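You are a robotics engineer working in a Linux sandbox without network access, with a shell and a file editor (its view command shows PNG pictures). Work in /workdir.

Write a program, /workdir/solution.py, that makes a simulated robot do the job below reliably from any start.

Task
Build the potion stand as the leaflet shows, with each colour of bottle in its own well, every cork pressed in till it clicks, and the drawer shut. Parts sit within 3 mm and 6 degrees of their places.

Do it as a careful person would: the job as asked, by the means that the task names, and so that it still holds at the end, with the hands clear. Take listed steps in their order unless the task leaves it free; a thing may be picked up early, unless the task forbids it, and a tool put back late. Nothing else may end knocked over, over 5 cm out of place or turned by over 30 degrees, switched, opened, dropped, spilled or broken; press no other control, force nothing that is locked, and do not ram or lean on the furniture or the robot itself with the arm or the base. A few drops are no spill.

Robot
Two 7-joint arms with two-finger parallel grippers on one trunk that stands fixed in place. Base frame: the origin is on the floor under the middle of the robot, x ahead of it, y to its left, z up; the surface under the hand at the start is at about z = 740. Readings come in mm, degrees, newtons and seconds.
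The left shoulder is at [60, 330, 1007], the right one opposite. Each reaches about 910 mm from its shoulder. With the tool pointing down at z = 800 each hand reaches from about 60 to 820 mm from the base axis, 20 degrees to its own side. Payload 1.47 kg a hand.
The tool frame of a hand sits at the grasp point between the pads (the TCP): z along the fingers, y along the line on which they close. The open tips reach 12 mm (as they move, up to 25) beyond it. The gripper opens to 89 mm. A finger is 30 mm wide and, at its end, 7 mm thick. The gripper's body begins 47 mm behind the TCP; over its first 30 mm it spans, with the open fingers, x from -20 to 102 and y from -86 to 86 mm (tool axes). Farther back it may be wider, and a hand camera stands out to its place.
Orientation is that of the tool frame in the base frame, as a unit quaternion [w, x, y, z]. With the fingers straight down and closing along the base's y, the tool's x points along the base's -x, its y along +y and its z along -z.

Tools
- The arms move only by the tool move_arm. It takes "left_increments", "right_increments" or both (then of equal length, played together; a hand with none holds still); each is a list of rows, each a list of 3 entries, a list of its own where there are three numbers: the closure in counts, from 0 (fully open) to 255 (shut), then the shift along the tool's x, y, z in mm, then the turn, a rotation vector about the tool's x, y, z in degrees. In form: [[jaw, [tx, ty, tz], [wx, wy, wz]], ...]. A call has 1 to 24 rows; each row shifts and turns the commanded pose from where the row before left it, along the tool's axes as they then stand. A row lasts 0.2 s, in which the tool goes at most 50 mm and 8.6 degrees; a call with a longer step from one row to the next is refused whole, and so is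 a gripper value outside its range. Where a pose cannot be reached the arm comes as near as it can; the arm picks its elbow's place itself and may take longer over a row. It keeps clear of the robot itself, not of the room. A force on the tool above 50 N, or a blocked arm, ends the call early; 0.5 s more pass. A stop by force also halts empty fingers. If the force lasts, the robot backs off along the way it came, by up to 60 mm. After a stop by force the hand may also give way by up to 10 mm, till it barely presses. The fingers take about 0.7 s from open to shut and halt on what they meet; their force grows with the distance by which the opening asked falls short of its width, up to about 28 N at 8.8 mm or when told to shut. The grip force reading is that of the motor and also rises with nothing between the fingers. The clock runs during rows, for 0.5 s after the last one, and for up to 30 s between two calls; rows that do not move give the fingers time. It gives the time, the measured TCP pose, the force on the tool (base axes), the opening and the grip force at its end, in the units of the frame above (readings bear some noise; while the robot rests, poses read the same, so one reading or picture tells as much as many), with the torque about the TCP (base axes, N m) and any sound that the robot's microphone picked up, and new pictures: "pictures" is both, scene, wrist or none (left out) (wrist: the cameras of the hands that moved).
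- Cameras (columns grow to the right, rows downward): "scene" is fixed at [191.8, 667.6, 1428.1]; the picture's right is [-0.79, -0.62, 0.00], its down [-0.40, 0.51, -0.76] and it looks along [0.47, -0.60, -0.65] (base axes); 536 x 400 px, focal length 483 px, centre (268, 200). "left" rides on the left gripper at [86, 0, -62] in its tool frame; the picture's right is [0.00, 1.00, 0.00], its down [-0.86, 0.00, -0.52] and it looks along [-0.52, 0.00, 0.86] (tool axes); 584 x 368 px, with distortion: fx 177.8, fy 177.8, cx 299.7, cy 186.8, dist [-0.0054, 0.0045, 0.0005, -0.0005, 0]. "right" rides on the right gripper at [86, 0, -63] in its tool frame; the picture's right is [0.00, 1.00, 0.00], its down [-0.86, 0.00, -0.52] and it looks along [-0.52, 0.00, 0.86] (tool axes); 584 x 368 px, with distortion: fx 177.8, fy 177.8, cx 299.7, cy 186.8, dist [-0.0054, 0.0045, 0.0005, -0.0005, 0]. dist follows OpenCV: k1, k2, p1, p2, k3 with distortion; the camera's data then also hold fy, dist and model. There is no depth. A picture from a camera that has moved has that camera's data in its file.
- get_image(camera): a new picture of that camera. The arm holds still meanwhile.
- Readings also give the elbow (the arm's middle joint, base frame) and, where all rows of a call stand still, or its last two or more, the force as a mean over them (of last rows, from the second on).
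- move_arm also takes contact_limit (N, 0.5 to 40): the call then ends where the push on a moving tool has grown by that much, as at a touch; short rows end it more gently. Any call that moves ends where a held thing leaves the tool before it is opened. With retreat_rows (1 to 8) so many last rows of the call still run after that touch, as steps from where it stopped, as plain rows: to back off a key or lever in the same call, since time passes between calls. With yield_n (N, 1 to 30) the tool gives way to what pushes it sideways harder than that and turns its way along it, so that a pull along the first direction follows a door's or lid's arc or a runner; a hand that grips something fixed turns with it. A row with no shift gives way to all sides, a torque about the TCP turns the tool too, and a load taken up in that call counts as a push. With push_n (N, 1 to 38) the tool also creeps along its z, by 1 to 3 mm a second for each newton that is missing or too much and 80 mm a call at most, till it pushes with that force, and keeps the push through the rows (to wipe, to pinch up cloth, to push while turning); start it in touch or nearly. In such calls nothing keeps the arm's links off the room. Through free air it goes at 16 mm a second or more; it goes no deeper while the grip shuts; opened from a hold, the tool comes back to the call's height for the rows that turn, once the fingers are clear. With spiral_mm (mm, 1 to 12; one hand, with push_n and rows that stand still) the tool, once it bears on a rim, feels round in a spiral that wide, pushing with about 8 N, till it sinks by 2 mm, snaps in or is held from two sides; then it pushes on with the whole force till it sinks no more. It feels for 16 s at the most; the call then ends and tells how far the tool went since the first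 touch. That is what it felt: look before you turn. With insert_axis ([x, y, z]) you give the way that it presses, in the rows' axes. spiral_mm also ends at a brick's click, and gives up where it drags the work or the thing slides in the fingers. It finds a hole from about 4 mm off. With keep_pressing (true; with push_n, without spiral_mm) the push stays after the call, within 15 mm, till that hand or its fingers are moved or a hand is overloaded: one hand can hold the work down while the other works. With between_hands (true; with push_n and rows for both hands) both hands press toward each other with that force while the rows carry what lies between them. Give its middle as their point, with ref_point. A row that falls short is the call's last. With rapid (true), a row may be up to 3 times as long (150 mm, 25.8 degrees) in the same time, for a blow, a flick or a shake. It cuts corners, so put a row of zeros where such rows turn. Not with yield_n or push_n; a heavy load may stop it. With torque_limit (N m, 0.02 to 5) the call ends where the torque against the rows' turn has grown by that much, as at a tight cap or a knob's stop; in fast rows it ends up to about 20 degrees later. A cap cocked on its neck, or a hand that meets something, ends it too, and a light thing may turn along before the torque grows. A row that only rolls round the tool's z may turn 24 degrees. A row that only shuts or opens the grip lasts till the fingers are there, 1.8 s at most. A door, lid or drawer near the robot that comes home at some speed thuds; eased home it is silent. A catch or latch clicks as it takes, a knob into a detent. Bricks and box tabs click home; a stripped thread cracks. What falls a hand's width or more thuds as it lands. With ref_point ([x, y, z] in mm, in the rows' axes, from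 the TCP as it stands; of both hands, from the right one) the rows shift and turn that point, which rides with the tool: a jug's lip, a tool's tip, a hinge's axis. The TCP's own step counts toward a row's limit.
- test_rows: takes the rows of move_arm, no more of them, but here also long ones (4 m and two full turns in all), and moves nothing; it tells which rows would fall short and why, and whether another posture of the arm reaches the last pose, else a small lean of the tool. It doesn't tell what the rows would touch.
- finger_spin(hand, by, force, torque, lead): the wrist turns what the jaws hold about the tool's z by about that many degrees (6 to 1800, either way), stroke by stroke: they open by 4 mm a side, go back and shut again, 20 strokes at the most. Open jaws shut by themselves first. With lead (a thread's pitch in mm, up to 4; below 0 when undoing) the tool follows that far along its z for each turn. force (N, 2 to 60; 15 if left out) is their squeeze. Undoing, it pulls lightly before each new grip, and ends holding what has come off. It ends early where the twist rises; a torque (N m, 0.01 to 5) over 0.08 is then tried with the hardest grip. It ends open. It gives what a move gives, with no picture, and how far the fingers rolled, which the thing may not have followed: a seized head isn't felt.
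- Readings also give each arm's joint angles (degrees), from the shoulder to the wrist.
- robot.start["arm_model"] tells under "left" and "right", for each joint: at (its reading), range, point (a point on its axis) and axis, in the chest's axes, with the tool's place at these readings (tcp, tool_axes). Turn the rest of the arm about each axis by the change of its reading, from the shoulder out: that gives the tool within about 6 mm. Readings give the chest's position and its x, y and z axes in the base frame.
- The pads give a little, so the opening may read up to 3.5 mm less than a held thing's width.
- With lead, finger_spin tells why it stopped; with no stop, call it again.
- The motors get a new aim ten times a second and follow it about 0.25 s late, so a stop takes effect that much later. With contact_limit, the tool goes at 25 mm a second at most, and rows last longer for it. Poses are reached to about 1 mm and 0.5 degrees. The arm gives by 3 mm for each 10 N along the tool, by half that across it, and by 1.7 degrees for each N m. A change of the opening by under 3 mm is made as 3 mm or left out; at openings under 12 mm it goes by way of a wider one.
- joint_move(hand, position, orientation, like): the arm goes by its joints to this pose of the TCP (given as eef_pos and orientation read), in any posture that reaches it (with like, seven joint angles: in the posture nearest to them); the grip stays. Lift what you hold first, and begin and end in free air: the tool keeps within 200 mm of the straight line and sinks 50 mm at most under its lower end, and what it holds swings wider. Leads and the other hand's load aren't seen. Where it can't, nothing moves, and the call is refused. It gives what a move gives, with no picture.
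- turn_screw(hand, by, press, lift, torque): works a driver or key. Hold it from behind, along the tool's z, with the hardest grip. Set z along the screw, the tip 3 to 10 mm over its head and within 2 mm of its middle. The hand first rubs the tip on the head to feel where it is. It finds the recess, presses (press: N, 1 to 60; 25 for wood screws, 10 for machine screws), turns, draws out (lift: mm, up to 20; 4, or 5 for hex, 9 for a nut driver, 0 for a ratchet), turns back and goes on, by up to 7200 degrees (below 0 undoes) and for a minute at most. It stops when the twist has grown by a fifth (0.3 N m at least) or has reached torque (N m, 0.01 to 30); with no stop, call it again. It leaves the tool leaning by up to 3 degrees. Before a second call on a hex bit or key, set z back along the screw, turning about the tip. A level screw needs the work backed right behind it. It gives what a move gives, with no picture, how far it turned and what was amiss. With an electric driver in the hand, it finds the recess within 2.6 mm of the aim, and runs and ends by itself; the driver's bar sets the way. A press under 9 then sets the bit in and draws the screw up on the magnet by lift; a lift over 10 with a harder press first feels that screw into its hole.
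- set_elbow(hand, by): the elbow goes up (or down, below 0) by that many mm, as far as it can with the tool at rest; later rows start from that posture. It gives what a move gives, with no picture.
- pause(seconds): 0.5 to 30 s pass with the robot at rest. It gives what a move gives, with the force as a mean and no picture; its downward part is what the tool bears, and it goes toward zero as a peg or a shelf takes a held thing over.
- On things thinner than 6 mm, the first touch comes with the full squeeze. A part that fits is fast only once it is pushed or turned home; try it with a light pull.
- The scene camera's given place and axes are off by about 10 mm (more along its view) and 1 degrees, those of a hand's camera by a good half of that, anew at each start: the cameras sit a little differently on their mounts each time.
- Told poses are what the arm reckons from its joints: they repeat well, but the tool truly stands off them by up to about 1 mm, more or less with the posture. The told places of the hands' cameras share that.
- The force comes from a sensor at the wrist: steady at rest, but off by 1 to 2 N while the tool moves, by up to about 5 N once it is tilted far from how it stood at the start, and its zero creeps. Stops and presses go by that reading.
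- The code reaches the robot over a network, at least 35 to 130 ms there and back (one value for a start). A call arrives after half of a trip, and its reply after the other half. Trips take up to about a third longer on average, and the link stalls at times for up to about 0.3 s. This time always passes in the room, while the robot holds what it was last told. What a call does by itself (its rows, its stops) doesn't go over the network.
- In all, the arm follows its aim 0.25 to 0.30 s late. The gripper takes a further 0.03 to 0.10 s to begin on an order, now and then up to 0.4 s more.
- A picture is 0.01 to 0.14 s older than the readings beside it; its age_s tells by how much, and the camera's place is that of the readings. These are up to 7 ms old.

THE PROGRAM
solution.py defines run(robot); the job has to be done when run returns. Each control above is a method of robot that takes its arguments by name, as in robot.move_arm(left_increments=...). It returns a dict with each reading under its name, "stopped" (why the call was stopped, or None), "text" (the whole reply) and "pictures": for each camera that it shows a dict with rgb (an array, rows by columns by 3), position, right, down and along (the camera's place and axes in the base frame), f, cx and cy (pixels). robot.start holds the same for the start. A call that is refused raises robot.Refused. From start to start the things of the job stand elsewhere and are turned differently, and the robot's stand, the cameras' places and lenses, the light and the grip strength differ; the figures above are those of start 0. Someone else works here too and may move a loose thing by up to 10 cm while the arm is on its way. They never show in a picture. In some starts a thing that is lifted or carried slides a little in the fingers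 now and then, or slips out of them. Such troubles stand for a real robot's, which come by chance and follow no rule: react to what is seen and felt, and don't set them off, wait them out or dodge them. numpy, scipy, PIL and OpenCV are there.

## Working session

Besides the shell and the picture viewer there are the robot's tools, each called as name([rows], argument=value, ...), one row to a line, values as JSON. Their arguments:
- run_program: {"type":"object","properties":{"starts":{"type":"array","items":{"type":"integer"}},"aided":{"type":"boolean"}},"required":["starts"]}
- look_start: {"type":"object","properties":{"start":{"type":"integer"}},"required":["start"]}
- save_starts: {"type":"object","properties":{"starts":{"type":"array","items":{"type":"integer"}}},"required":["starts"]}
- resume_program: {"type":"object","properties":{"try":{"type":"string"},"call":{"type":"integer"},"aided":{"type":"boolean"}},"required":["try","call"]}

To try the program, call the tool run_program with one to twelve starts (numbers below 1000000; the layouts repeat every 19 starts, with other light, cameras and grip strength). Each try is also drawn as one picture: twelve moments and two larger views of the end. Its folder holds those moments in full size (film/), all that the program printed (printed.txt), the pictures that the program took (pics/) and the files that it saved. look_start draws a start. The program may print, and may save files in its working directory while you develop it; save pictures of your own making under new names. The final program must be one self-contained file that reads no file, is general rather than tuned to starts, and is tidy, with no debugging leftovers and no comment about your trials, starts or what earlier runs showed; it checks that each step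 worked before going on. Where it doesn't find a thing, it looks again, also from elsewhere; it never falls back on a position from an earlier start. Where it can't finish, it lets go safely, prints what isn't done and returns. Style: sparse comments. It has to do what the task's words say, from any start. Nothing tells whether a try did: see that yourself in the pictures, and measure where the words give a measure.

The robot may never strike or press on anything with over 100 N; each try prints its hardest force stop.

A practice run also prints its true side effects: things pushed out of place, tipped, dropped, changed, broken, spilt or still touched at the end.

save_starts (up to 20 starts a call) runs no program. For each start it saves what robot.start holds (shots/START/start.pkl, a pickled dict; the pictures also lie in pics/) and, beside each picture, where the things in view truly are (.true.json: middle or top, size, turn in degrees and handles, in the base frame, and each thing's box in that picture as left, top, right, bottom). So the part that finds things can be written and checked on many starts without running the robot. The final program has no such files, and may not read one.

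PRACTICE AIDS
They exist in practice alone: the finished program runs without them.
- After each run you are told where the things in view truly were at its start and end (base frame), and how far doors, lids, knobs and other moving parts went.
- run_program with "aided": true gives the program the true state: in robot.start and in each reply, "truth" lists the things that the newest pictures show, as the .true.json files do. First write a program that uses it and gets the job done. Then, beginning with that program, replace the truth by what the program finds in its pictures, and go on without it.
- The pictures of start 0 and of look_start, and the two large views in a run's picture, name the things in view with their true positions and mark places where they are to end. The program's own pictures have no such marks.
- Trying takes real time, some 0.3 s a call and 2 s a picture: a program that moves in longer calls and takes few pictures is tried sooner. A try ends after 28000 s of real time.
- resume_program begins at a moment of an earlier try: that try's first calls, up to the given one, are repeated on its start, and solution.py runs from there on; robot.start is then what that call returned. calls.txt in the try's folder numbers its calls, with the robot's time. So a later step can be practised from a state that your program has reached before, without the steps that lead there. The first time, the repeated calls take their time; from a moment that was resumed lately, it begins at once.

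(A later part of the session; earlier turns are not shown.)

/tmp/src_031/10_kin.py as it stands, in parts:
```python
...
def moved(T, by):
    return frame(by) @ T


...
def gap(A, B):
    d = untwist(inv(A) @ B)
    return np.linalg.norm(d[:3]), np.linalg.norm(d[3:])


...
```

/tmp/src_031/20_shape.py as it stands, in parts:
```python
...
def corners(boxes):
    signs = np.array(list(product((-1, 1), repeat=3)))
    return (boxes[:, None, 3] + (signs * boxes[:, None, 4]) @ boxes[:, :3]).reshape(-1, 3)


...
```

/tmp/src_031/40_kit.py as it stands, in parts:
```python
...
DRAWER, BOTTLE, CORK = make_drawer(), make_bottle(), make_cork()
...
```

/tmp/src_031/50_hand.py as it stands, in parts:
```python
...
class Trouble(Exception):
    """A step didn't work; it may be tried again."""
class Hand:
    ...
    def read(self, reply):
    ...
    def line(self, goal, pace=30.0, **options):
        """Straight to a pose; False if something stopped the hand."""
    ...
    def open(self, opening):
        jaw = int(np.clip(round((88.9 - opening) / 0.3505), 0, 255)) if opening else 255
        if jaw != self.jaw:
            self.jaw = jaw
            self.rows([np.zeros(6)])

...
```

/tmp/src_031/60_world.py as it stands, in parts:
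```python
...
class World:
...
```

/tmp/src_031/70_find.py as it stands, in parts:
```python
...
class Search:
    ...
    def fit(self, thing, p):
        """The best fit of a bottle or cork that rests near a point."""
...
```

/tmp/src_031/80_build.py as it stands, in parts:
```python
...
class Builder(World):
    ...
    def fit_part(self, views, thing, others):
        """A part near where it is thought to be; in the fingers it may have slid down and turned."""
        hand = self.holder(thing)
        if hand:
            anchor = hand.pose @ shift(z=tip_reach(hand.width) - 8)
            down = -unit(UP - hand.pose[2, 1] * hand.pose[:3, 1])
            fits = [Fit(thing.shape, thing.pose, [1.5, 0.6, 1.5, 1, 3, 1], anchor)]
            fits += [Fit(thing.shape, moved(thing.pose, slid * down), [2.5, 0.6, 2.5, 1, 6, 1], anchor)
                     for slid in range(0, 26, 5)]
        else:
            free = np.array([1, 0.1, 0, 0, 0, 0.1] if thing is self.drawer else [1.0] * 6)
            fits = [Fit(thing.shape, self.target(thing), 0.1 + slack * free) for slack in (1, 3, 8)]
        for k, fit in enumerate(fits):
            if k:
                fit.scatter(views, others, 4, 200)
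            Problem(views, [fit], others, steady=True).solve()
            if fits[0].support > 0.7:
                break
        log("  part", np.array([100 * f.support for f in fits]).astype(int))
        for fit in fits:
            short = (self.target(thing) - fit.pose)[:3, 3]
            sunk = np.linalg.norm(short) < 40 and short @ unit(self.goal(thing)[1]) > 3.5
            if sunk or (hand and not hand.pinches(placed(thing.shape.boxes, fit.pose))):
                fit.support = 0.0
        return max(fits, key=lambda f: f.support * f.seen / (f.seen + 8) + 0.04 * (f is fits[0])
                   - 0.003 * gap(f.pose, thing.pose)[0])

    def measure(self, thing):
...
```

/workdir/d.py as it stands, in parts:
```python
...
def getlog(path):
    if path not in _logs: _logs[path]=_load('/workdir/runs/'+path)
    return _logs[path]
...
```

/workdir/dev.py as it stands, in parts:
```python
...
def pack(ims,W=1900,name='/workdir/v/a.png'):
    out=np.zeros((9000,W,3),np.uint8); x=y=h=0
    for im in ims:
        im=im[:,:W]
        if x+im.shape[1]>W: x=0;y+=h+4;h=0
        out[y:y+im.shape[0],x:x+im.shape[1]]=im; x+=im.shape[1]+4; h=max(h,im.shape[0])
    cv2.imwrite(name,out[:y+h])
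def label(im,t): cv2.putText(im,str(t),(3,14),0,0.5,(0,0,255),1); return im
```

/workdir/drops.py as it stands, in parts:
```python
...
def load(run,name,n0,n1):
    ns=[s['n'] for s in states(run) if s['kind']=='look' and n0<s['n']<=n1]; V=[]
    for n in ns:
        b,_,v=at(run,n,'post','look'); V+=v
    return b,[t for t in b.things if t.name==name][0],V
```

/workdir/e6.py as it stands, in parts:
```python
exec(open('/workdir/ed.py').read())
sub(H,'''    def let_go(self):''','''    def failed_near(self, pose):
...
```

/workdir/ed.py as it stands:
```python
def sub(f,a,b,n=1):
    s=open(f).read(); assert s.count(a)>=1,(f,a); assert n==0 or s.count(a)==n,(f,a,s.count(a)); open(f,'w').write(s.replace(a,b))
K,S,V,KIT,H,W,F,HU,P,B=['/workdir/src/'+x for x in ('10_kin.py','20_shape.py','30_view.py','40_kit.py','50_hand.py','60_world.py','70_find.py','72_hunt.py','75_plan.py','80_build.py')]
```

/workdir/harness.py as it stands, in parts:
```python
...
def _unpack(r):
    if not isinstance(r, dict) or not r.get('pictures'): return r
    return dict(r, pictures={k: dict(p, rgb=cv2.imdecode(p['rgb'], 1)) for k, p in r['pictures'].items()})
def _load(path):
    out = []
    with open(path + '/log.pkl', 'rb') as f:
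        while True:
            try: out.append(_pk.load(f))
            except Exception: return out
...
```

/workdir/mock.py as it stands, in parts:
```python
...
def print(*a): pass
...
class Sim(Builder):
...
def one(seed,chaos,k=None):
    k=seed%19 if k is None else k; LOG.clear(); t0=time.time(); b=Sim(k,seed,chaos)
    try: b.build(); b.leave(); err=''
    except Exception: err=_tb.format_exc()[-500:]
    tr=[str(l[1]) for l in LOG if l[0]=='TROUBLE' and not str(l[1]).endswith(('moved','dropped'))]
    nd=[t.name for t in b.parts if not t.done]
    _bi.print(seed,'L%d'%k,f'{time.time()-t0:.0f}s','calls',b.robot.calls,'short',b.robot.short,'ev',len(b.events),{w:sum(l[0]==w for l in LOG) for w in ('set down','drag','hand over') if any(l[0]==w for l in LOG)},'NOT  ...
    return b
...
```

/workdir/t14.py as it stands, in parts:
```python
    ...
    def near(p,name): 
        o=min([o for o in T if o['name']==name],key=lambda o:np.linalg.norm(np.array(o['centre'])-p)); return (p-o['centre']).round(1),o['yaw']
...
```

```bash
cd /workdir && cat > t74.py <<'E'
import pickle,numpy as np
np.set_printoptions(precision=2,suppress=True,linewidth=200)
D=pickle.load(open('/tmp/h1.pkl','rb'))+pickle.load(open('/tmp/h2.pkl','rb'))
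print(len(D))
def old(R):
    s=R[:,0]*(1-R[:,4])*R[:,5]; return s*R[:,1]/(R[:,1]+8)+0.04*(np.arange(len(R))==0)-0.003*R[:,2]
def mk(k,bonus,far):
    def f(R):
        s=R[:,0]*(1-R[:,4])*R[:,5]; return s*R[:,1]/(R[:,1]+k)+bonus*(np.arange(len(R))==0)-far*R[:,2]
    return f
def ev(c,far):
    def f(R):
        s=R[:,0]*(1-R[:,4])*R[:,5]; return ((s-c)*R[:,1])/R[:,1].max()+0.02*(np.arange(len(R))==0)-far*R[:,2]
    return f
for name,f in dict(old=old,k30=mk(30,.03,.003),ev2=ev(.2,.003),ev3=ev(.3,.003),ev0=ev(0,.003)).items():
    M=[]
    for run,n,R in D:
        s=f(R); near=R[:,3]<2.5
        if near.any() and (~near).any(): M.append((s[near].max()-s[~near].max(),run,n,R[~near][s[~near].argmax()][:4],R[near][s[near].argmax()][:4]))
    M.sort(key=lambda m:m[0]); print(name,np.quantile([m[0] for m in M],[.01,.03,.1,.5]))
    if name in('old','ev2'):
        for m in M[:12]: print('  ',round(m[0],3),*m[1:])
E
python t74.py
```

```text
277
old [0.01 0.05 0.14 0.28]
   -0.031 032_start69 820 [ 0.6  48.92  2.99  3.65] [ 0.51 47.6   1.39  1.65]
   0.005 032_start66 1218 [ 0.6  46.59  1.41  2.78] [ 0.66 46.62  2.53  0.17]
   0.014 030_start49 766 [ 0.74 19.5  11.6  11.28] [ 0.56 39.58  0.89  1.18]
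   0.015 032_start67 626 [ 0.7  28.2   2.74  2.53] [ 0.66 26.54  0.37  0.07]
   0.021 032_start65 819 [ 0.68 32.93  2.01  2.73] [ 0.65 36.91  1.96  0.01]
   0.027 030_start50 802 [ 0.53 67.74  4.46  4.82] [ 0.51 59.29  0.95  0.01]
   0.033 032_start65 829 [ 0.62 40.57  3.67  4.53] [ 0.58 49.02  0.96  0.11]
   0.035 032_start67 844 [ 0.55 67.13  6.58  6.35] [ 0.53 54.86  0.37  0.12]
   0.048 032_start67 903 [ 0.66 43.83 11.5  10.67] [ 0.62 46.96  0.9   0.06]
   0.057 032_start65 826 [ 0.53 40.21  1.86  3.53] [ 0.54 46.73  1.76  0.03]
   0.06 032_start65 844 [ 0.51 53.09  0.89  5.54] [ 0.67 40.17  4.66  0.01]
   0.063 030_start49 771 [ 0.41 60.72 12.81 12.69] [ 0.45 25.93  0.14  0.02]
k30 [0.01 0.03 0.11 0.21]
ev2 [-0.01  0.01  0.1   0.23]
   -0.075 030_start48 631 [ 0.56 53.89 12.15 14.01] [ 0.78 21.89  1.13  0.76]
   -0.043 030_start49 771 [ 0.41 60.72 12.81 12.69] [ 0.45 25.93  0.14  0.02]
   -0.02 032_start69 820 [ 0.6  48.92  2.99  3.65] [ 0.54 50.83  2.78  1.05]
   -0.012 030_start50 802 [ 0.53 67.74  4.46  4.82] [ 0.51 59.29  0.95  0.01]
   -0.01 032_start67 626 [ 0.7  28.2   2.74  2.53] [ 0.66 26.54  0.37  0.07]
   -0.008 032_start60 668 [ 0.37 61.66 11.79 11.94] [ 0.48 27.63  0.24  0.27]
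   -0.002 032_start67 844 [ 0.55 67.13  6.58  6.35] [ 0.57 59.22  0.41  0.03]
   0.001 032_start65 844 [ 0.51 53.09  0.89  5.54] [ 0.67 40.17  4.66  0.01]
   0.007 032_start66 1218 [ 0.6  46.59  1.41  2.78] [ 0.62 50.66  2.61  0.3 ]
   0.016 032_start67 631 [ 0.48 55.98 16.35 16.98] [ 0.68 26.22  0.71  0.  ]
   0.027 032_start65 819 [ 0.68 32.93  2.01  2.73] [ 0.65 36.91  1.96  0.01]
   0.029 030_start47 1218 [ 0.39 63.11 11.85 12.33] [ 0.61 28.68  1.03  0.17]
ev3 [-0.    0.03  0.12  0.23]
ev0 [-0.1  -0.03  0.03  0.23]
```

```bash
cd /workdir && cat > t75.py <<'E'
import re,glob,numpy as np,collections
np.set_printoptions(precision=1,suppress=True,linewidth=200)
D=collections.defaultdict(list); T=[]
for f in sorted(glob.glob('runs/03[02]_*/trace.txt')+glob.glob('runs/029_*/trace.txt')):
    name=None; last=None; lastshort=None
    for l in open(f):
        m=re.search(r'\] pick (.*) [lr] tilt',l)
        if m: name=m.group(1); name='cork' if 'cork' in name else name.split()[-1]
        if '] peck' in l:
            a=[np.array(x.split(),float) for x in re.findall(r'\[([-\d\. e+]+)\]',l)]; last=(a[0][2],a[1][2],'True' in l)
        if '] short' in l and last: D[name].append(last+(float(re.findall(r'\[([-\d\. e+]+)\]',l)[0].split()[0]),)); 
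        if '] touch' in l and last:
            T.append((last[0],float(re.findall(r'\[([-\d\. e+]+)\]',l)[0].split()[2])))
for k,v in D.items():
    v=np.array(v,float); print(k,len(v),'level',np.quantile(v[:,0],[0,.05,.5,.95,1]),'force',np.quantile(v[:,1],[0,.05,.25,.5,.95,1]),'stopped',v[:,2].mean().round(2),'short',np.quantile(v[:,3],[0,.05,.5,.95,1]))
T=np.array(T); print('touch',np.quantile(T[:,1],[0,.05,.25,.5,.75,.95,1]))
E
python t75.py; sed -n 460,530p src/80_build.py
```

```text
side 48 level [-0.3 -0.1  0.5  1.1  1.4] force [-0.6  0.3  2.5  3.2  3.7  4.9] stopped 0.17 short [-0.3  0.1  0.4  0.8  0.9]
shelf 48 level [-0.1  0.2  0.6  0.9  1.1] force [-0.3  1.6  2.1  2.5  3.7  4. ] stopped 0.02 short [0.3 0.3 0.5 0.8 0.9]
sign 24 level [-0.4 -0.4  0.2  0.6  1. ] force [-0.4  0.6  1.5  2.   3.1  3.4] stopped 0.0 short [-0.9 -0.4  0.1  0.5  1.5]
drawer 24 level [-1.  -0.6 -0.2  0.6  0.6] force [-0.9 -0.8 -0.4 -0.3  0.4  1.4] stopped 0.0 short [-2.2 -2.  -1.1 -0.2  0. ]
bottle 119 level [-1.  -0.7 -0.3  0.5  1.2] force [-0.9  0.1  1.1  2.   3.7  5.3] stopped 0.02 short [-1.8 -0.5 -0.1  0.5  0.8]
cork 95 level [-2.3 -2.  -1.2 -0.2  1.1] force [-1.9 -0.8 -0.2  0.   2.5  4.3] stopped 0.0 short [-3.  -2.6 -1.3 -0.1  1. ]
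touch [0.9 1.4 2.  2.4 2.7 3.4 4.3]
        return False

    def insert(self, stance):
        """Lines the held part up by eye, then feels for its seat with light touches."""
        hand, thing = stance.hand, stance.hand.load
        log("insert", tell(stance))
        variant, out, engaged = inv(self.goal(thing)[0]) @ stance.at, unit(stance.way), self.engagement(thing)

        def final():
            return self.goal(thing)[0] @ variant @ inv(hand.grip)

        before = moved(final(), stance.way)
        higher = self.straight(hand, stance.q[2], before, moved(before, 15 * UP), hand.boxes(), stance.obstacles, 0)
        self.approach(stance, *((before, stance.q[2]) if higher is None else (moved(before, 15 * UP), higher)))
        idle = hand.force
        for attempt in range(6):
            if attempt % 2 == 0:
                self.watch(self.other(hand), thing, final(), afresh=attempt > 0)
            if not self.measure(thing):
                self.watch(self.other(hand), thing, final())
                self.measure(thing)
            for _ in range(3):
                if box_gap(placed(hand.boxes(), final()), self.around_seat(thing)) < -1:
                    raise Trouble(f"the {thing.name} has shifted too far in the fingers")
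                hover = moved(final(), (engaged + 4) * out)
                distance, angle = gap(hand.pose, hover)
                if distance < 2.5 and angle < 1.5:
                    break
                if distance > 45:
                    raise Trouble("the stand has been moved")
                if distance > 8:
                    hand.go(moved(hover, 7 * out), 5, contact_limit=6)
                hand.line(hover, 3, contact_limit=4)
                self.measure(thing)
            if self.feel(hand, final(), out, engaged, attempt, idle):
                if not self.measure(thing) or self.deep_enough(thing, inv(variant), out):
                    return
            hand.go(moved(hand.aimed, (engaged + 4 - (hand.aimed - final())[:3, 3] @ out) * out), 5)
        hand.seats = thing.shape is SIDE and not hand.failed_near(stance.pose)
        raise Trouble(f"the {thing.name} won't go in")

    def deep_enough(self, thing, variant, out):
        short = carry(thing.pose @ variant - self.goal(thing)[0], JOINTS[thing.shape]) @ out
        log("short", short)
        return short.max() < 3

    def feel(self, hand, goal, out, level, attempt, idle):
        """Light touches on a widening spiral. Each keeps the depth gained so far, and gives way to a sideways push."""
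        thing, top = hand.load, level
        for k in range(6):
            radius, angle = (0.22 + 0.07 * attempt) * np.sqrt(k), 2.4 * (k + 6 * attempt)
            a, b, c = radius * np.array([np.cos(angle), np.sin(angle), 0.5 * np.sin(2.2 * angle)])
            nudge = (0, a, b / 2, 0, 0, 0) if thing is self.drawer else (a, b, 0, 0, 0, c)
            nudged = goal @ hand.grip @ twist(nudge) @ inv(hand.grip)
            hand.go(moved(nudged, (level + 3) * out))
            if hand.line(moved(nudged, 1.0 * out), 0.95, contact_limit=2 if thing is self.drawer else 3):
                hand.line(moved(nudged, -1.5 * out), 1, contact_limit=5)
            log("peck", untwist(inv(self.goal(thing)[0]) @ thing.pose), hand.force - idle, bool(hand.stopped), *sound(hand))
            level = min(top, (hand.pose[:3, 3] - goal[:3, 3]) @ out)
            if level < min(2.2, top - 1):
                return True
            aside = np.cross(out, np.cross(hand.force - idle, out))
            if np.linalg.norm(aside) > 1.5:
                goal = moved(goal, np.clip(0.22 * aside, -0.8, 0.8))
        return False

    def shove(self, thing, out, room):
        """Pushes a part home with the shut fingers; says if it clicked."""
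        target, obstacles = self.target(thing), self.around_seat(thing)
        options = [s for hand, grip in product(self.hands, PUSHES[thing.shape])
                   for s in stances(hand, grip, thing.shape, target, room * out, obstacles, [2])]
```

```bash
cd /workdir && cat > t74.py <<'E'
import pickle,numpy as np
np.set_printoptions(precision=2,suppress=True,linewidth=200)
D=pickle.load(open('/tmp/h1.pkl','rb'))+pickle.load(open('/tmp/h2.pkl','rb'))
def mk(k,bonus,far,q):
    def f(R):
        s=R[:,0]*(1-R[:,4])*R[:,5]; return s*R[:,1]/(R[:,1]+k)+bonus*(np.arange(len(R))==0)-far*R[:,2]-q*(R[:,2]/20.8)**2
    return f
for a in [(8,.04,.003,0),(8,.04,.003,.3),(20,.035,.003,0),(20,.035,.003,.2),(20,.035,.003,.3),(20,.035,.002,.4),(30,.03,.002,.3)]:
    f=mk(*a); M=[]; S=[]
    for run,n,R in D:
        s=f(R); near=R[:,3]<2.5; far=R[:,3]>5
        if near.any() and far.any():
            (S if R[near][:,2].min()>2.5 else M).append(s[near].max()-s[far].max())
    print(a,np.sort(M)[:8],'real slides',np.sort(S))
E
python t74.py; for f in runs/0{2[0-9],3[02]}_*/trace.txt; do grep -B2 -H "TROUBLE.*slipped" $f | awk '{print substr($0,6,12), $3,$4,$5,$6,$7,$8}' | tr '\n' '|' ; grep -q "TROUBLE.*slipped" $f && echo; done 2>/dev/null | cut -c1-260
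```

```text
(8, 0.04, 0.003, 0) [0.01 0.03 0.05 0.06 0.08 0.08 0.09 0.09] real slides [0.06 0.19 0.23 0.29 0.71]
(8, 0.04, 0.003, 0.3) [0.06 0.11 0.11 0.11 0.14 0.15 0.16 0.17] real slides [0.05 0.23 0.31 0.36 0.99]
(20, 0.035, 0.003, 0) [0.02 0.02 0.03 0.05 0.06 0.06 0.07 0.07] real slides [0.03 0.17 0.21 0.24 0.59]
(20, 0.035, 0.003, 0.2) [0.04 0.07 0.1  0.1  0.11 0.12 0.13 0.13] real slides [0.02 0.19 0.26 0.28 0.78]
(20, 0.035, 0.003, 0.3) [0.05 0.08 0.13 0.13 0.14 0.14 0.14 0.14] real slides [0.01 0.2  0.29 0.3  0.87]
(20, 0.035, 0.002, 0.4) [0.06 0.08 0.14 0.15 0.15 0.15 0.15 0.16] real slides [0.01 0.21 0.31 0.32 0.95]
(30, 0.03, 0.002, 0.3) [0.04 0.06 0.1  0.11 0.12 0.12 0.12 0.12] real slides [0.   0.18 0.26 0.26 0.78]
020_start3/t closed 4.0 3.8 [ 0. 0.1|020_start3/t insert r tilt0 az-57 cam0.0 room7.5|020_start3/t TROUBLE the drawer slipped out of|
020_start5/t confirm 0.92 225 [-0.8 0.4 -0.4|020_start5/t closed 38.1 38.2 [ 0.2 0.3|020_start5/t TROUBLE the three-well shelf slipped out|
020_start7/t closed 38.1 38.2 [ 0.1 0.2|020_start7/t insert r tilt0 az87 cam-0.0 room2.3|020_start7/t TROUBLE the two-well shelf slipped out|
025_start11/ closed 4.0 3.8 [ 0.4 -0.5|025_start11/ insert r tilt0 az-133 cam0.0 room7.5|025_start11/ TROUBLE the drawer slipped out of|      |025_start11/ closed 4.0 3.8 [-0.2 -0.3 0.5|025_start11/ insert r tilt0 az-133 cam-0.0 room7.5|025_start11/ TROUBLE th
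025_start9/t closed 3.9 3.8 [ 0.4 -0.4|025_start9/t insert r tilt0 az-70 cam0.0 room7.9|025_start9/t TROUBLE the drawer slipped out of|
026_start33/ closed 20.7 22.1 [-0.3 -0.1 0.4|026_start33/ set down l tilt0 az50 cam0.0|026_start33/ TROUBLE the cork of the blue|
026_start35/ closed 2.7 3 [-0.3 0.1 0.1|026_start35/ insert r tilt0 az-135 cam0.0 room8.0|026_start35/ TROUBLE the sign slipped out of|
028_start1/t insert r tilt0 az176 cam-0.0 room8.0|028_start1/t DROP sign [ 664.9 -354.6 880.4]|028_start1/t TROUBLE the sign slipped out of|      |028_start1/t insert r tilt20 az2 cam-0.3 room2.1|028_start1/t DROP pink bottle [436.6 33.3 849.4]|028_start1/t TR
028_start12/ insert l tilt25 az2 cam-0.4 room8.0|028_start12/ DROP left side [650.7 123.2 828.9]|028_start12/ TROUBLE the left side slipped out|      |028_start12/ insert l tilt45 az-38 cam0.7 room1.6|028_start12/ DROP red bottle [535.5 88.9 835.4]|028_start12
028_start16/ insert r tilt0 az158 cam-0.0 room8.0|028_start16/ DROP sign [ 613.5 -373.2 822.2]|028_start16/ TROUBLE the sign slipped out of|      |028_start16/ insert r tilt45 az39 cam0.7 room1.6|028_start16/ DROP blue bottle [489.4 228.9 821.|028_start16/ TRO
028_start19/ closed 38.1 38.2 [0.1 0.4 0.5|028_start19/ DROP two-well shelf [ 616.7 -239.6|028_start19/ TROUBLE the two-well shelf slipped out|      |028_start19/ roam left True 3  |028_start19/ DROP yellow bottle [ 632.6 342.6|028_start19/ TROUBLE the yellow 
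028_start21/ set down r tilt0 az-135 cam-0.0|028_start21/ DROP blue bottle [270.2 21.5 888.2]|028_start21/ TROUBLE the blue bottle slipped out|      |028_start21/ insert l tilt45 az1 cam-0.7 room8.0|028_start21/ DROP cork of the yellow bottle|028_start21/ TROU
028_start29/ insert r tilt0 az-33 cam0.0 room8.0|028_start29/ DROP sign [ 639.6 -224.9 822.9]|028_start29/ TROUBLE the sign slipped out of|      |028_start29/ roam left True 5  |028_start29/ DROP green bottle [729.5 312. 821.2]|028_start29/ TROUBLE the green b
028_start5/t insert r tilt0 az-37 cam0.0 room8.0|028_start5/t DROP sign [ 602.5 -184.3 820.|028_start5/t TROUBLE the sign slipped out of|      |028_start5/t roam left True 3  |028_start5/t DROP yellow bottle [567.6 389.9 821.4]|028_start5/t TROUBLE the yellow 
028_start9/t part [35 38 36 44 45|028_start9/t measure 0.8 457 0.58 270 [|028_start9/t TROUBLE the left side slipped out|      |028_start9/t insert r tilt0 az-172 cam0.0 room8.0|028_start9/t DROP three-well shelf [ 352.1 -278.2|028_start9/t TROUBLE the three-w
032_start66/ roam right False False  |032_start66/ roam right True 4  |032_start66/ TROUBLE the drawer slipped out of|
```

```bash
cd /workdir && python - <<'E'
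exec(open('/workdir/ed.py').read())
sub(B,'''        return max(fits, key=lambda f: f.support * f.seen / (f.seen + 8) + 0.04 * (f is fits[0])
                   - 0.003 * gap(f.pose, thing.pose)[0])
''','''        size = np.ptp(corners(thing.shape.boxes), axis=0).max()

        def merit(fit):
            far = gap(fit.pose, thing.pose)[0]
            odds = 0.04 * (fit is fits[0]) - 0.003 * far - 0.3 * (far / size) ** 2
            return fit.support * fit.seen / (fit.seen + 8) + odds

        return max(fits, key=merit)
''')
sub(B,'''                hand.line(moved(nudged, -1.5 * out), 1, contact_limit=5)
''','''                hand.line(moved(nudged, (-5.5 if thing.shape is CORK else -1.5) * out), 1, contact_limit=5)
''')
sub(B,'''            if level < min(2.2, top - 1):
                return True
''','''            if level < -4:
                hand.seats = False
                raise Trouble(f"the {thing.name} met nothing at its seat")
            if level < min(2.2, top - 1):
                return True
''')
E
./mk.sh; sed -n 510,535p src/80_build.py; ./tr.sh 032_start66 400 720 | grep -v -E "part|measure|roam|peck|press" | head -70
```

```text
        return short.max() < 3

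    def feel(self, hand, goal, out, level, attempt, idle):
        """Light touches on a widening spiral. Each keeps the depth gained so far, and gives way to a sideways push."""
        thing, top = hand.load, level
        for k in range(6):
            radius, angle = (0.22 + 0.07 * attempt) * np.sqrt(k), 2.4 * (k + 6 * attempt)
            a, b, c = radius * np.array([np.cos(angle), np.sin(angle), 0.5 * np.sin(2.2 * angle)])
            nudge = (0, a, b / 2, 0, 0, 0) if thing is self.drawer else (a, b, 0, 0, 0, c)
            nudged = goal @ hand.grip @ twist(nudge) @ inv(hand.grip)
            hand.go(moved(nudged, (level + 3) * out))
            if hand.line(moved(nudged, 1.0 * out), 0.95, contact_limit=2 if thing is self.drawer else 3):
                hand.line(moved(nudged, (-5.5 if thing.shape is CORK else -1.5) * out), 1, contact_limit=5)
            log("peck", untwist(inv(self.goal(thing)[0]) @ thing.pose), hand.force - idle, bool(hand.stopped), *sound(hand))
            level = min(top, (hand.pose[:3, 3] - goal[:3, 3]) @ out)
            if level < -4:
                hand.seats = False
                raise Trouble(f"the {thing.name} met nothing at its seat")
            if level < min(2.2, top - 1):
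                return True
            aside = np.cross(out, np.cross(hand.force - idle, out))
            if np.linalg.norm(aside) > 1.5:
                goal = moved(goal, np.clip(0.22 * aside, -0.8, 0.8))
        return False

    def shove(self, thing, out, room):
[401 598s] closed 4.0 3.8 [-0.3 0.3 -0.4 0.1 -0.2 -0.1] [0 0 0]
[402 600s] insert r tilt0 az43 cam-0.0 room2.2 +9
[411 614s] TROUBLE the drawer slipped out of the right hand False
[445 663s] hunt [608.1 -74 805.1] [0 -1 0] 0.72 525.65 178.38
[445 663s] found drawer [608.1 -74 805.1] [0 -1 0] 0.72
[445 663s] drag drawer r tilt25 az140 cam-0.0 room8.0 +2 [597.5 -88.6 827.5] [-11.6 43.5 0] 2.96
[447 681s] confirm 0.81 255 [0 -0.2 0 -0.1 0 0.1]
[481 737s] hunt [608.5 -73.9 804.4] [0 -1 0] 0.59 973.47 275.06
[481 737s] found drawer [608.5 -73.9 804.4] [0 -1 0] 0.59
[481 737s] drag drawer r tilt25 az140 cam-0.0 room8.0 +2 [597.9 -88.3 826.8] [-11.6 43.5 0] 3.0
[490 765s] confirm 0.78 246 [-0.7 1.3 0.2 -0.1 -0.5 3.1]
[524 821s] hunt [608.3 -73.2 804.5] [0 -1 0] 0.71 858.5 369.48
[524 821s] found drawer [608.3 -73.2 804.5] [0 -1 0] 0.71
[524 821s] drag drawer r tilt25 az140 cam-0.0 room8.0 +2 [598 -87.9 826.8] [-11.6 43.5 0] 2.37
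[533 849s] confirm 0.77 252 [-0.3 0.1 0.1 -0.2 -0.5 0.9]
[567 905s] hunt [608.5 -73.3 803.6] [0 -1 0] 0.58 854.95 260.6
[567 905s] found drawer [608.5 -73.3 803.6] [0 -1 0] 0.58
[567 905s] TROUBLE no grip for the drawer False
[590 958s] hunt [607.6 -69.5 804] [0 -1 0.1] 0.68 992.08 381.32
[590 958s] found drawer [607.6 -69.5 804] [0 -1 0.1] 0.68
[590 958s] drag drawer r tilt25 az140 cam-0.0 room8.0 +2 [597.9 -83.8 827.2] [-11.6 43.5 0] 2.03
[599 988s] confirm 0.82 254 [-0.1 0 0.1 -0.1 -0.1 -0.1]
[630 1039s] hunt [607.8 -70.4 804] [0 -1 0] 0.65 983.65 338.48
[630 1039s] found drawer [607.8 -70.4 804] [0 -1 0] 0.65
[630 1039s] drag drawer r tilt25 az140 cam-0.0 room8.0 +2 [598 -84.9 827] [-11.6 43.5 0] 1.09
[639 1066s] confirm 0.8 253 [-0.5 0.2 0 0 -0.1 0.1]
[673 1122s] hunt [607.8 -64 803.2] [-0.1 -1 0.2] 0.6 1006.26 254.04
[673 1122s] found drawer [607.8 -64 803.2] [-0.1 -1 0.2] 0.6
[673 1122s] pick drawer r tilt77 az81 cam0.7 room4.2 +9
[679 1142s] confirm 0.28 184 [2.4 2.6 0.3 -0.2 1 -3.1]
[679 1142s] confirm 0.58 169 [-4.9 12.1 0.4 -0.7 -0.2 3.6]
[682 1147s] closed 4.0 3.8 [0.5 0.3 -0.3 0 0.2 0] [-0.3 -1 -0.3]
[683 1148s] insert r tilt0 az43 cam0.0 room2.2 +9
[691 1161s] watch 5.83 [5.9 30.4 0 102.6 50.4 83.1 -137.7]
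[707 1181s] short [-1.8 -1.4]
[709 1184s] shove l tilt20 az0 cam-0.3 room8.0 +2
[719 1203s] pushed [-1 -0.3 -0.7] [-3.9 -0.5 1.9] None []
```

```bash
cd /workdir && cat > t76.py <<'E'
exec(open('d.py').read())
run=sys.argv[1]; L=getlog(run); ims=[]
for n in range(int(sys.argv[2]),int(sys.argv[3])):
    nm,kw,r=L[n]
    if isinstance(r,dict):
        s='right'; _bi.print(n,nm,{k:v for k,v in kw.items() if k in('hand','contact_limit','camera')},np.round(r[s+'_eef_pos']),np.round(r[s+'_wrist_force'],1),r[s+'_opening'],r['stopped'])
for n in map(int,sys.argv[4:]):
    while L[n][0]!='get_image': n+=1
    p=list(_unpack(L[n][2])['pictures'].values())[0]; ims.append(label(np.ascontiguousarray(p['rgb'][:,:,::-1]),n))
pack(ims,1770)
E
python t76.py 032_start66 400 412 412 420 430 447 490 679; python t76.py 032_start66 446 454 412 420 430 447 490 679
```

```text
400 move_arm {'contact_limit': 6} [ 474. -219.  779.] [-0.2  0.   0. ] 20.0 None
401 move_arm {} [ 474. -220.  779.] [0. 0. 0.] 4.0 None
402 move_arm {} [ 474. -220.  805.] [-0.2  0.  -0.7] 4.0 None
403 joint_move {'hand': 'left'} [ 474. -220.  805.] [-0.2  0.  -0.5] 4.0 None
404 joint_move {'hand': 'left'} [ 474. -220.  805.] [-0.4 -0.1 -0.6] 4.0 None
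405 joint_move {'hand': 'left'} [ 474. -220.  805.] [-0.3  0.  -0.4] 4.0 None
406 pause {} [ 474. -220.  805.] [-0.1  0.  -0.5] 4.0 None
407 move_arm {} [ 473. -220.  855.] [-0.2 -0.2 -0.6] 4.0 None
408 joint_move {'hand': 'right'} [ 459. -279. 1068.] [ 0.1 -1.1  0.1] 4.0 None
409 joint_move {'hand': 'right'} [ 481. -157. 1190.] [ 0.  -0.9  0.6] 5.1 None
410 joint_move {'hand': 'right'} [ 481. -157. 1191.] [ 0.  -0.9  0.4] 0.0 stopped (right hand): the held thing left the tool; the commanded pose is now the measured one
411 pause {} [ 480. -158. 1191.] [-0.1 -1.   0.5] 0.0 None
446 move_arm {} [ 615. -103.  893.] [-0.2  0.1 -0.5] 0.0 NoneTraceback (most recent call last):
  File "/workdir/t76.py", line 6, in <module>
    s='right'; _bi.print(n,nm,{k:v for k,v in kw.items() if k in('hand','contact_limit','camera')},np.round(r[s+'_eef_pos']),np.round(r[s+'_wrist_force'],1),r[s+'_opening'],r['stopped'])
                                                                                                            ~^^^^^^^^^^^^^^
KeyError: 'right_eef_pos'
```

View /workdir/v/a.png

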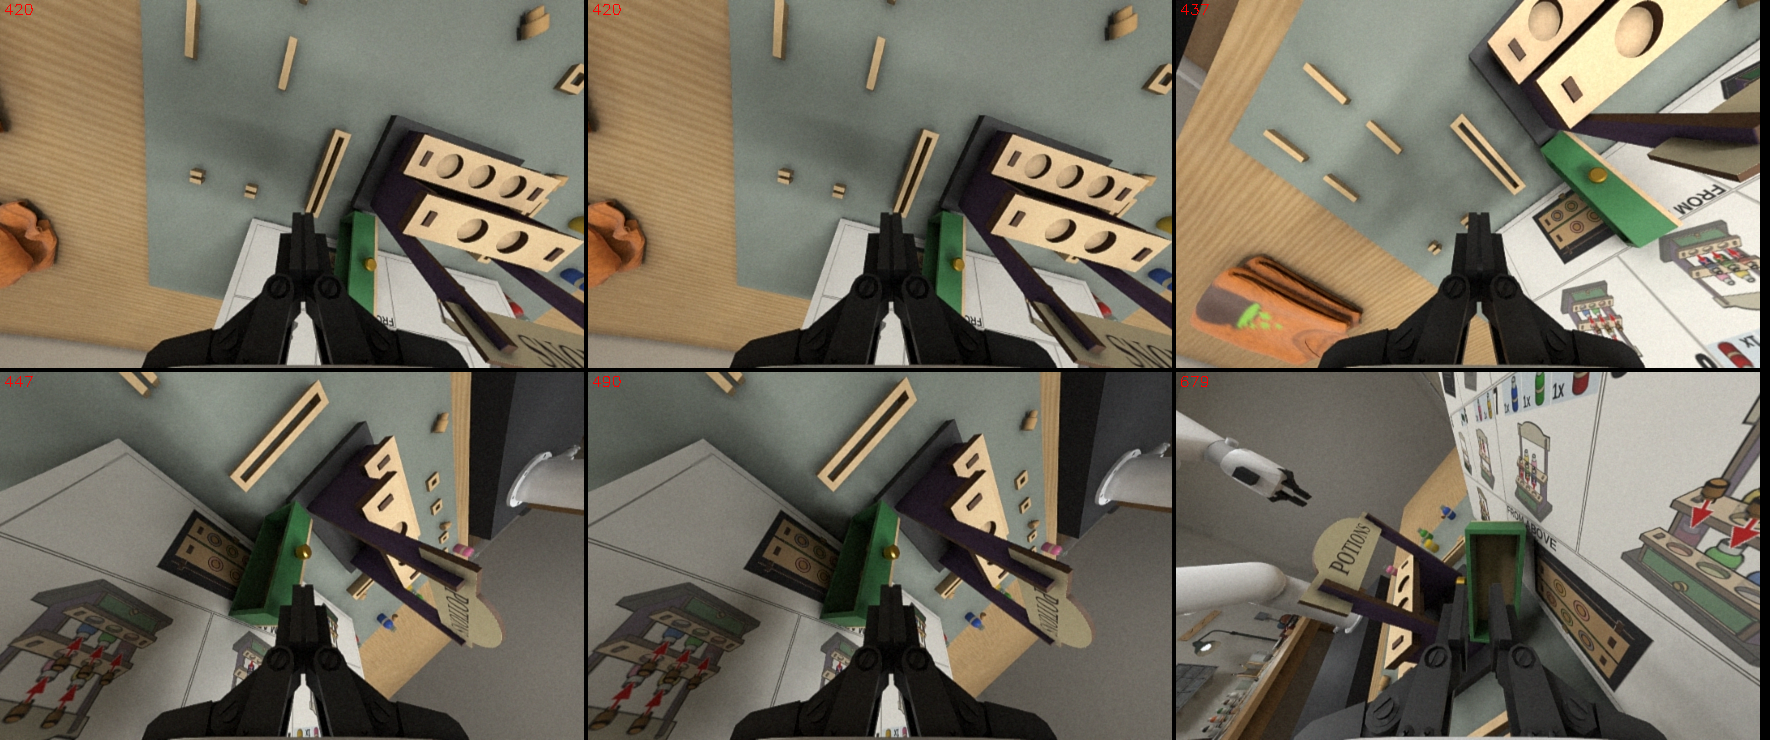

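```bash
cd /workdir && cat > t77.py <<'E'
exec(open('d.py').read())
H=[]
for run in sys.argv[1:]:
    L=_load('runs/'+run); jaw={'left':0,'right':0}; cur={'left':[],'right':[]}
    tr=open(f'runs/{run}/trace.txt').read().splitlines()
    for n,(nm,kw,r) in enumerate(L[1:],1):
        if not isinstance(r,dict) or 'left_eef_pos' not in r: continue
        for s in jaw:
            if s+'_increments' in kw: jaw[s]=kw[s+'_increments'][-1][0]
            if jaw[s]==255 and r[s+'_opening']>1.5: cur[s].append((n,*r[s+'_eef_pos']))
            elif cur[s]:
                P=np.array(cur[s]); cur[s]=[]
                pk=[l for l in tr if ('] pick' in l or '] hand over' in l) and int(l[1:].split()[0])<=P[0,0]][-1]
                roam=any('roam' in l and 'True' in l and P[0,0]<=int(l[1:].split()[0])<=P[-1,0] and s in l for l in tr)
                H.append((P[:,3].max()-746,P[:,1].min(),run,int(P[0,0]),pk.split('] ')[1][:28],roam))
H.sort(key=lambda h:-h[0]); z=np.array([h[0] for h in H]); _bi.print(len(z),np.quantile(z,[.1,.25,.5,.75,.9,.97,1]), 'roamed',np.mean([h[-1] for h in H]))
for h in H[:25]: _bi.print(round(h[0]),round(h[1]),*h[2:])
_bi.print('nearest',np.sort([h[1] for h in H])[:15])
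E
python t77.py $(cd runs; ls -d 030_* 032_*)
```

```text
278 [174.9  208.15 263.55 397.03 563.48 865.78 965.3 ] roamed 0.3381294964028777
965 413 030_start48 411 pick pink bottle l tilt20 az True
913 549 032_start69 750 pick cork of the red bottle  True
905 599 032_start64 270 pick sign r tilt12 az89 cam- True
902 568 030_start50 436 pick green bottle l tilt45 a True
898 571 032_start69 469 pick green bottle l tilt45 a True
897 294 030_start49 305 pick drawer r tilt0 az91 cam True
896 294 032_start68 298 pick drawer r tilt0 az-94 ca True
890 235 032_start66 852 pick red bottle l tilt45 az- True
867 460 032_start69 426 pick pink bottle l tilt45 az True
864 356 030_start46 623 pick cork of the pink bottle True
839 350 032_start69 389 pick yellow bottle r tilt0 a True
832 211 032_start68 616 pick red bottle l tilt30 az- True
822 434 032_start68 503 pick yellow bottle l tilt45  True
808 378 030_start50 356 pick yellow bottle r tilt0 a True
803 297 030_start49 480 pick red bottle l tilt45 az- True
782 351 030_start53 832 pick cork of the blue bottle True
773 392 030_start46 735 pick cork of the red bottle  True
716 430 030_start54 285 pick drawer r tilt0 az18 cam True
702 142 032_start60 463 pick red bottle l tilt45 az- True
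691 213 030_start47 850 pick pink bottle r tilt20 az True
682 328 032_start64 445 pick green bottle l tilt45 a True
674 262 030_start51 712 pick cork of the green bottl True
664 556 032_start63 570 pick blue bottle l tilt45 az True
623 434 032_start64 516 pick blue bottle r tilt45 az True
614 363 032_start65 385 pick pink bottle l tilt21 az True
nearest [142.3 188.8 198.4 201.1 210.6 213.1 215.4 231.  235.2 247.3 250.1 253.5 254.7 255.4 262. ]
```

```bash
cd /workdir && cat mock.py && sed -n 78,150p src/60_world.py
```

```text
"""Planning-only simulation: python mock.py seed0 seed1 [chaos]"""
exec(open('/workdir/d.py').read())
RUNS={0:'027_start19',1:'025_start1',2:'027_start21',3:'026_start22',4:'027_start23',5:'026_start24',6:'027_start25',7:'027_start26',8:'027_start27',9:'026_start28',10:'027_start29',11:'025_start11',12:'025_start12',13:'026_start32',14:'027_start52',15:'025_start15',16:'026_start35',17:'026_start36',18:'026_start37'}
def layout(k):
    f=f'/tmp/layout{k}.pkl'
    if not os.path.exists(f):
        S=[s for s in states(RUNS[k]) if s['kind']=='look' and not any(l for _,_,l,_ in s['post'])][0]
        with open(f'/workdir/runs/{RUNS[k]}/log.pkl','rb') as g: st=_unpack(pickle.load(g))
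        pickle.dump((st,S['post']),open(f,'wb'))
    return pickle.load(open(f,'rb'))
class Mock:
    Refused=_Refused
    def __init__(s,start):
        s.start=start; s.r={k:v for k,v in start.items() if k!='pictures'}; s.r['text']=''; s.width={'left':0,'right':0}; s.calls=0; s.short=0
        s.ch={k:Chain(start,k) for k in s.width}
    def pose(s,k):
        w,x,y,z=s.r[k+'_orientation']; return frame(s.r[k+'_eef_pos'],Rotation.from_quat([x,y,z,w]).as_matrix())
    def put(s,k,T,q):
        x,y,z,w=Rotation.from_matrix(T[:3,:3]).as_quat(); s.r[k+'_orientation']=[w,x,y,z]; s.r[k+'_eef_pos']=T[:3,3]; s.r[k+'_joint angles']=q
    def move_arm(s,**kw):
        k='left' if 'left_increments' in kw else 'right'; T=s.pose(k); q=np.array(s.r[k+'_joint angles']); s.calls+=1
        for jaw,t,w in kw[k+'_increments']:
            T=T@twist(np.r_[t,w])
            if any(t) or any(w):
                Q,ok=s.ch[k].solve(T,q,margin=0); q=Q[0]
                if not ok[0]: T=s.ch[k].forward(q)[0][0]; s.short+=1; break
        if jaw<255: s.width[k]=0
        s.r[k+'_opening']=max(s.width[k],88.9-.3505*jaw,0); s.put(k,T,q); return dict(s.r)
    def joint_move(s,hand,position,orientation,like):
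        w,x,y,z=orientation; s.calls+=1; s.put(hand,frame(position,Rotation.from_quat([x,y,z,w]).as_matrix()),np.array(like)); return dict(s.r)
    def pause(s,**kw): return dict(s.r)
LOG=[]
def log(*a):
    LOG.append(a)
    if VERBOSE and a[0] not in ('peck','closed','short','sits','watch','pushed'): _bi.print('   ',*[x.round(1) if isinstance(x,np.ndarray) else x for x in a])
def print(*a): pass
VERBOSE=False
class Sim(Builder):
    def __init__(s,k,seed,chaos):
        start,state=layout(k); super().__init__(Mock(start)); s.rng=np.random.default_rng(seed); s.chaos=chaos; s.events=[]
        for t,(nm,p,l,pl) in zip(s.things,state): t.pose,t.lost=p,l
    def get_bearings(s): pass
    def take_stock(s): pass
    def look(s,h): return None
    def scatter(s,t,centre,radius,rests,tries=200):
        for _ in range(tries):
            a,r=s.rng.uniform(0,2*np.pi),radius*np.sqrt(s.rng.random()); p=centre+r*np.array([np.cos(a),np.sin(a),0]); p[2]=s.height(p)
            T=frame(p)@spin('z',s.rng.uniform(0,360))@rests[s.rng.integers(len(rests))]
            bx=placed(t.shape.boxes,T); low=carry(inv(s.board.pose),corners(bx))
            if box_gap(bx,s.solids([t]))>1 and low[:,0].min()>-275 and low[:,0].max()<115+200*(np.abs(low[:,1]).min()>230) and all(s.height(c)<=p[2]+.1 for c in corners(bx)):
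                t.pose=T; s.events.append(f'{t.name[:14]}@{carry(inv(s.board.pose),p)[:2].round()} z{T[:3,2].round(1)}'); log('EVENT',s.events[-1]); return
    def confirm(s,t,view):
        if s.rng.random()<s.chaos and (t.shape in ROUND or t is s.drawer):
            rest=max(resting(t),key=lambda R:R[2,:3]@t.pose[2,:3])
            s.scatter(t,corners(t.boxes()).mean(0),100,[rest]); t.lost=True; raise Trouble(f'{t.name} moved')
    def seek(s,t): t.lost=False
    def grasp(s,t,st,c,o):
        op=st.hand.open
        def open_(w):
            if w==0: s.robot.width[st.hand.side]=st.grip.width
            op(w)
        st.hand.open=open_
        try: super().grasp(t,st,c,o)
        finally: del st.hand.open
    def pick(s,t,st):
        super().pick(t,st); h=st.hand
        if t.shape in ROUND:
            k=1 if t.shape is CORK else .5; e=s.rng.normal(size=6)*np.array([.6,.2,.6,.5,2.2,.5])*k; A=shift(z=tip_reach(h.width)-5)
            s.slide=A@twist(e)@inv(A)
        else: s.slide=np.eye(4)
        if s.rng.random()<s.chaos*.7:
            h.let_go(); s.robot.width[h.side]=0; h.rows([np.zeros(6)]); t.lost=True
            c=corners(t.boxes()).mean(0); c=c+(s.target(t)[:3,3]-c)*s.rng.random()**2
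            s.scatter(t,c,70,resting(t)); raise Trouble(f'{t.name} dropped')
    def fit_part(s,V,t,o):
        class f: support=0; pose=t.pose
        return f
    def measure(s,t):
        h=s.holder(t)
        if h: h.grip=s.slide@h.grip; s.slide=np.eye(4); t.pose=h.pose@h.grip
        else: t.pose=s.target(t)
        return True
    def watch(s,*a,**k):
        if WATCH: super().watch(*a,**k)
    def deep_enough(s,*a): return True
    def shove(s,*a): super().shove(*a); return True
    def set_down(s,st):
        t=st.hand.load; super().set_down(st); t.pose=st.at
        if t.shape is CORK and -.95<t.pose[2,2]<-.3:
            a=np.degrees(np.arctan2(t.pose[1,2],t.pose[0,2])); p=t.pose[:3,3].copy(); p[2]=s.height(p); t.pose=frame(p)@spin('z',a)@resting(t)[0]
    def drag(s,t):
        ok=super().drag(t)
        if ok:
            t.pose=moved(t.pose,[l for l in LOG if l[0]=='drag'][-1][4]); c=corners(t.boxes()); t.pose=moved(t.pose,(max(map(s.height,c))-c[:,2].min())*UP)
        return ok
WATCH=False
def one(seed,chaos,k=None):
    k=seed%19 if k is None else k; LOG.clear(); t0=time.time(); b=Sim(k,seed,chaos)
    try: b.build(); b.leave(); err=''
    except Exception: err=_tb.format_exc()[-500:]
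    tr=[str(l[1]) for l in LOG if l[0]=='TROUBLE' and not str(l[1]).endswith(('moved','dropped'))]
    nd=[t.name for t in b.parts if not t.done]
    _bi.print(seed,'L%d'%k,f'{time.time()-t0:.0f}s','calls',b.robot.calls,'short',b.robot.short,'ev',len(b.events),{w:sum(l[0]==w for l in LOG) for w in ('set down','drag','hand over') if any(l[0]==w for l in LOG)},'NOT DONE %s %s'%(nd[:2],b.events) if nd else 'ok',list(dict.fromkeys(tr))[:4] or '',err,flush=True)
    return b
if __name__=='__main__' and len(sys.argv)>2:
    VERBOSE='v' in sys.argv; WATCH='w' in sys.argv
    for seed in range(int(sys.argv[1]),int(sys.argv[2])): one(seed,float(sys.argv[3]) if len(sys.argv)>3 else 0)

    @staticmethod
    def swings(hand, q0, q1):
        """A move by the joints, cut into short legs: on a long one the arm picks its own way."""
        Q = np.linspace(q0, q1, int(np.abs(q1 - q0).max() / 50) + 2)[1:]
        return list(zip(hand.chain.forward(Q)[0], Q))

    def roam(self, hand, ends, boxes, obstacles):
        """Joint angles from one end to the other, through two random trees; None if these don't meet."""
        rng = np.random.default_rng(len(hand.failures))
        rooms = np.array([self.clearance(hand, q, boxes, obstacles) - 1 for q in ends])

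        def reach(a, b):
            for Q in np.linspace(a, b, 3 * int(np.abs(b - a).max() / 7 + 1) + 1)[1:].reshape(-1, 3, 7):
                wanted = min(18, (rooms + 0.5 * np.abs(Q[:, None] - ends).max(2).min(0)).min())
                if self.clearance(hand, Q, boxes, obstacles) < wanted:
                    break
                a = Q[-1]
            return a

        trees = [[[q]] for q in ends]
        for k in range(300):
            target = ends[0] + rng.random() * (ends[1] - ends[0]) + rng.normal(size=7) * (30, 25, 12, 20, 35, 35, 40)
            target = np.clip(target, hand.chain.low + 12, hand.chain.high - 12)
            for tree in trees[::1 if k % 2 else -1]:
                branch = min(tree, key=lambda b: np.linalg.norm(b[-1] - target))
                target = reach(branch[-1], target)
                tree.append(branch + [target])
            rest, path = trees[0][-1] + trees[1][-1][::-1], [ends[0]]
            if np.allclose(trees[0][-1][-1], trees[1][-1][-1]):
                while len(rest) > 1:
                    cuts = (i for i in range(len(rest) - 1, 1, -1) if np.allclose(reach(rest[0], rest[i]), rest[i]))
                    rest = rest[next(cuts, 1):]
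                    path.append(rest[0])
                return path
        return None

    def route(self, hand, goal, q, roaming=True):
        """Legs to a pose, or None; straight ones have no joint angles."""
        firm, boxes = hand.loaded(), hand.loaded(hand.pose, goal)
        obstacles = joined(self.obstacles([hand.load]), grown(self.other(hand).solid(), 4))
        ends = [(hand.pose, hand.q), (goal, q)]
        margins = [min(4, self.clearance(hand, at, firm, obstacles, [T]) - 0.5) for T, at in ends]
        if margins[1] < -4:
            return None
        if gap(hand.pose, goal)[0] < 150 and np.abs(q - hand.q).max() < 30:
            if self.straight(hand, hand.q, hand.pose, goal, boxes, obstacles, min(margins)) is not None:
                return [(goal, None)]

        @cache
        def raised(end, lift):
            (T, at), carried = ends[end], boxes if lift[0] else firm
            return self.straight(hand, at, T, moved(T, lift), carried, obstacles, margins[end]) if any(lift) else at

        def legs(a, path, b):
            middle = [leg for p, r in zip(path, path[1:]) for leg in self.swings(hand, p, r)][:-1]
            up, down = [(moved(hand.pose, a), None)] * any(a), [(goal, None)] * any(b)
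            return up + middle + [(moved(goal, b), path[-1])] + down

        wary = joined(obstacles, box(span(0, 900), span(0, 900), (-50, self.headroom()), self.board.pose))
        for a, b in sorted(product(LIFTS, LIFTS), key=lambda p: np.abs(p).sum()):
            p, r = raised(0, a), raised(1, b)
            if p is not None and r is not None:
                if self.clearance(hand, np.linspace(p, r, int(np.abs(r - p).max() / 3) + 2), boxes, wary) >= 18:
                    return legs(a, [p, r], b)
        a, b = (LIFTS[bool(self.clearance(hand, at, boxes, wary) < 20 and raised(end, LIFTS[1]) is not None)]
                for end, (_, at) in enumerate(ends))
        stops = np.array([raised(0, a), raised(1, b)])
        heeded = wary if self.clearance(hand, stops, boxes, wary) > 4 else obstacles
        path = roaming and self.roam(hand, stops, boxes, heeded)
        log("roam", hand.side, roaming, path and len(path))
        return legs(a, path, b) if path else None
```

```bash
cd /workdir && cat > t78.py <<'E'
# collect the loaded routes of the mock, as test cases
import sys; args=sys.argv[1:]; sys.argv=sys.argv[:1]
exec(open('mock.py').read())
cases=[]; _t=World.travel
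def travel(s,hand,goal,q,may_park=True):
    if hand.load and may_park:
        cases.append(dict(k=s.k,side=hand.side,goal=goal,q=q,load=hand.load.name,things=[(t.pose,t.lost,t.placed) for t in s.things],
            hands=[(h.pose,h.q,h.opening,h.grip,h.width) for h in s.hands]))
    _t(s,hand,goal,q,may_park)
World.travel=travel
for k in range(int(args[0]),int(args[1])):
    Sim.k=k; one(k,0)
pickle.dump(cases,open(args[2],'wb'))
E
export OMP_NUM_THREADS=1; time (python t78.py 0 10 /tmp/c1.pkl & python t78.py 10 19 /tmp/c2.pkl; wait)
```

```text
0 L0 121s calls 1349 short 0 ev 0 {'set down': 38} NOT DONE ['cork of the yellow bottle', 'cork of the pink bottle'] [] ['the cork of the yellow bottle met nothing at its seat', 'the cork of the pink bottle met nothing at its seat', 'the cork of the green bottle met nothing at its seat', 'the cork of the red bottle met nothing at its seat'] 
10 L10 158s calls 1410 short 0 ev 0 {'set down': 39} NOT DONE ['cork of the yellow bottle', 'cork of the pink bottle'] [] ['the cork of the yellow bottle met nothing at its seat', 'the cork of the pink bottle met nothing at its seat', 'the cork of the green bottle met nothing at its seat', 'the cork of the red bottle met nothing at its seat'] 
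1 L1 181s calls 1389 short 0 ev 0 {'set down': 38} NOT DONE ['cork of the yellow bottle', 'cork of the pink bottle'] [] ['the cork of the yellow bottle met nothing at its seat', 'the cork of the pink bottle met nothing at its seat', 'the cork of the green bottle met nothing at its seat', 'the cork of the red bottle met nothing at its seat'] 
11 L11 167s calls 1403 short 0 ev 0 {'set down': 38} NOT DONE ['cork of the yellow bottle', 'cork of the pink bottle'] [] ['the cork of the yellow bottle met nothing at its seat', 'the cork of the pink bottle met nothing at its seat', 'the cork of the green bottle met nothing at its seat', 'the cork of the red bottle met nothing at its seat'] 
12 L12 155s calls 1380 short 0 ev 0 {'set down': 38} NOT DONE ['cork of the yellow bottle', 'cork of the pink bottle'] [] ['the cork of the yellow bottle met nothing at its seat', 'the cork of the pink bottle met nothing at its seat', 'the cork of the green bottle met nothing at its seat', 'the cork of the red bottle met nothing at its seat'] 
2 L2 245s calls 1460 short 0 ev 0 {'set down': 39} NOT DONE ['cork of the yellow bottle', 'cork of the pink bottle'] [] ['the cork of the yellow bottle met nothing at its seat', 'the cork of the pink bottle met nothing at its seat', 'the cork of the green bottle met nothing at its seat', 'the cork of the red bottle met nothing at its seat'] 
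Still running in the background as job /tmp/bash_jobs.1000/ce2e541aa6e8 (pid 11242).
```

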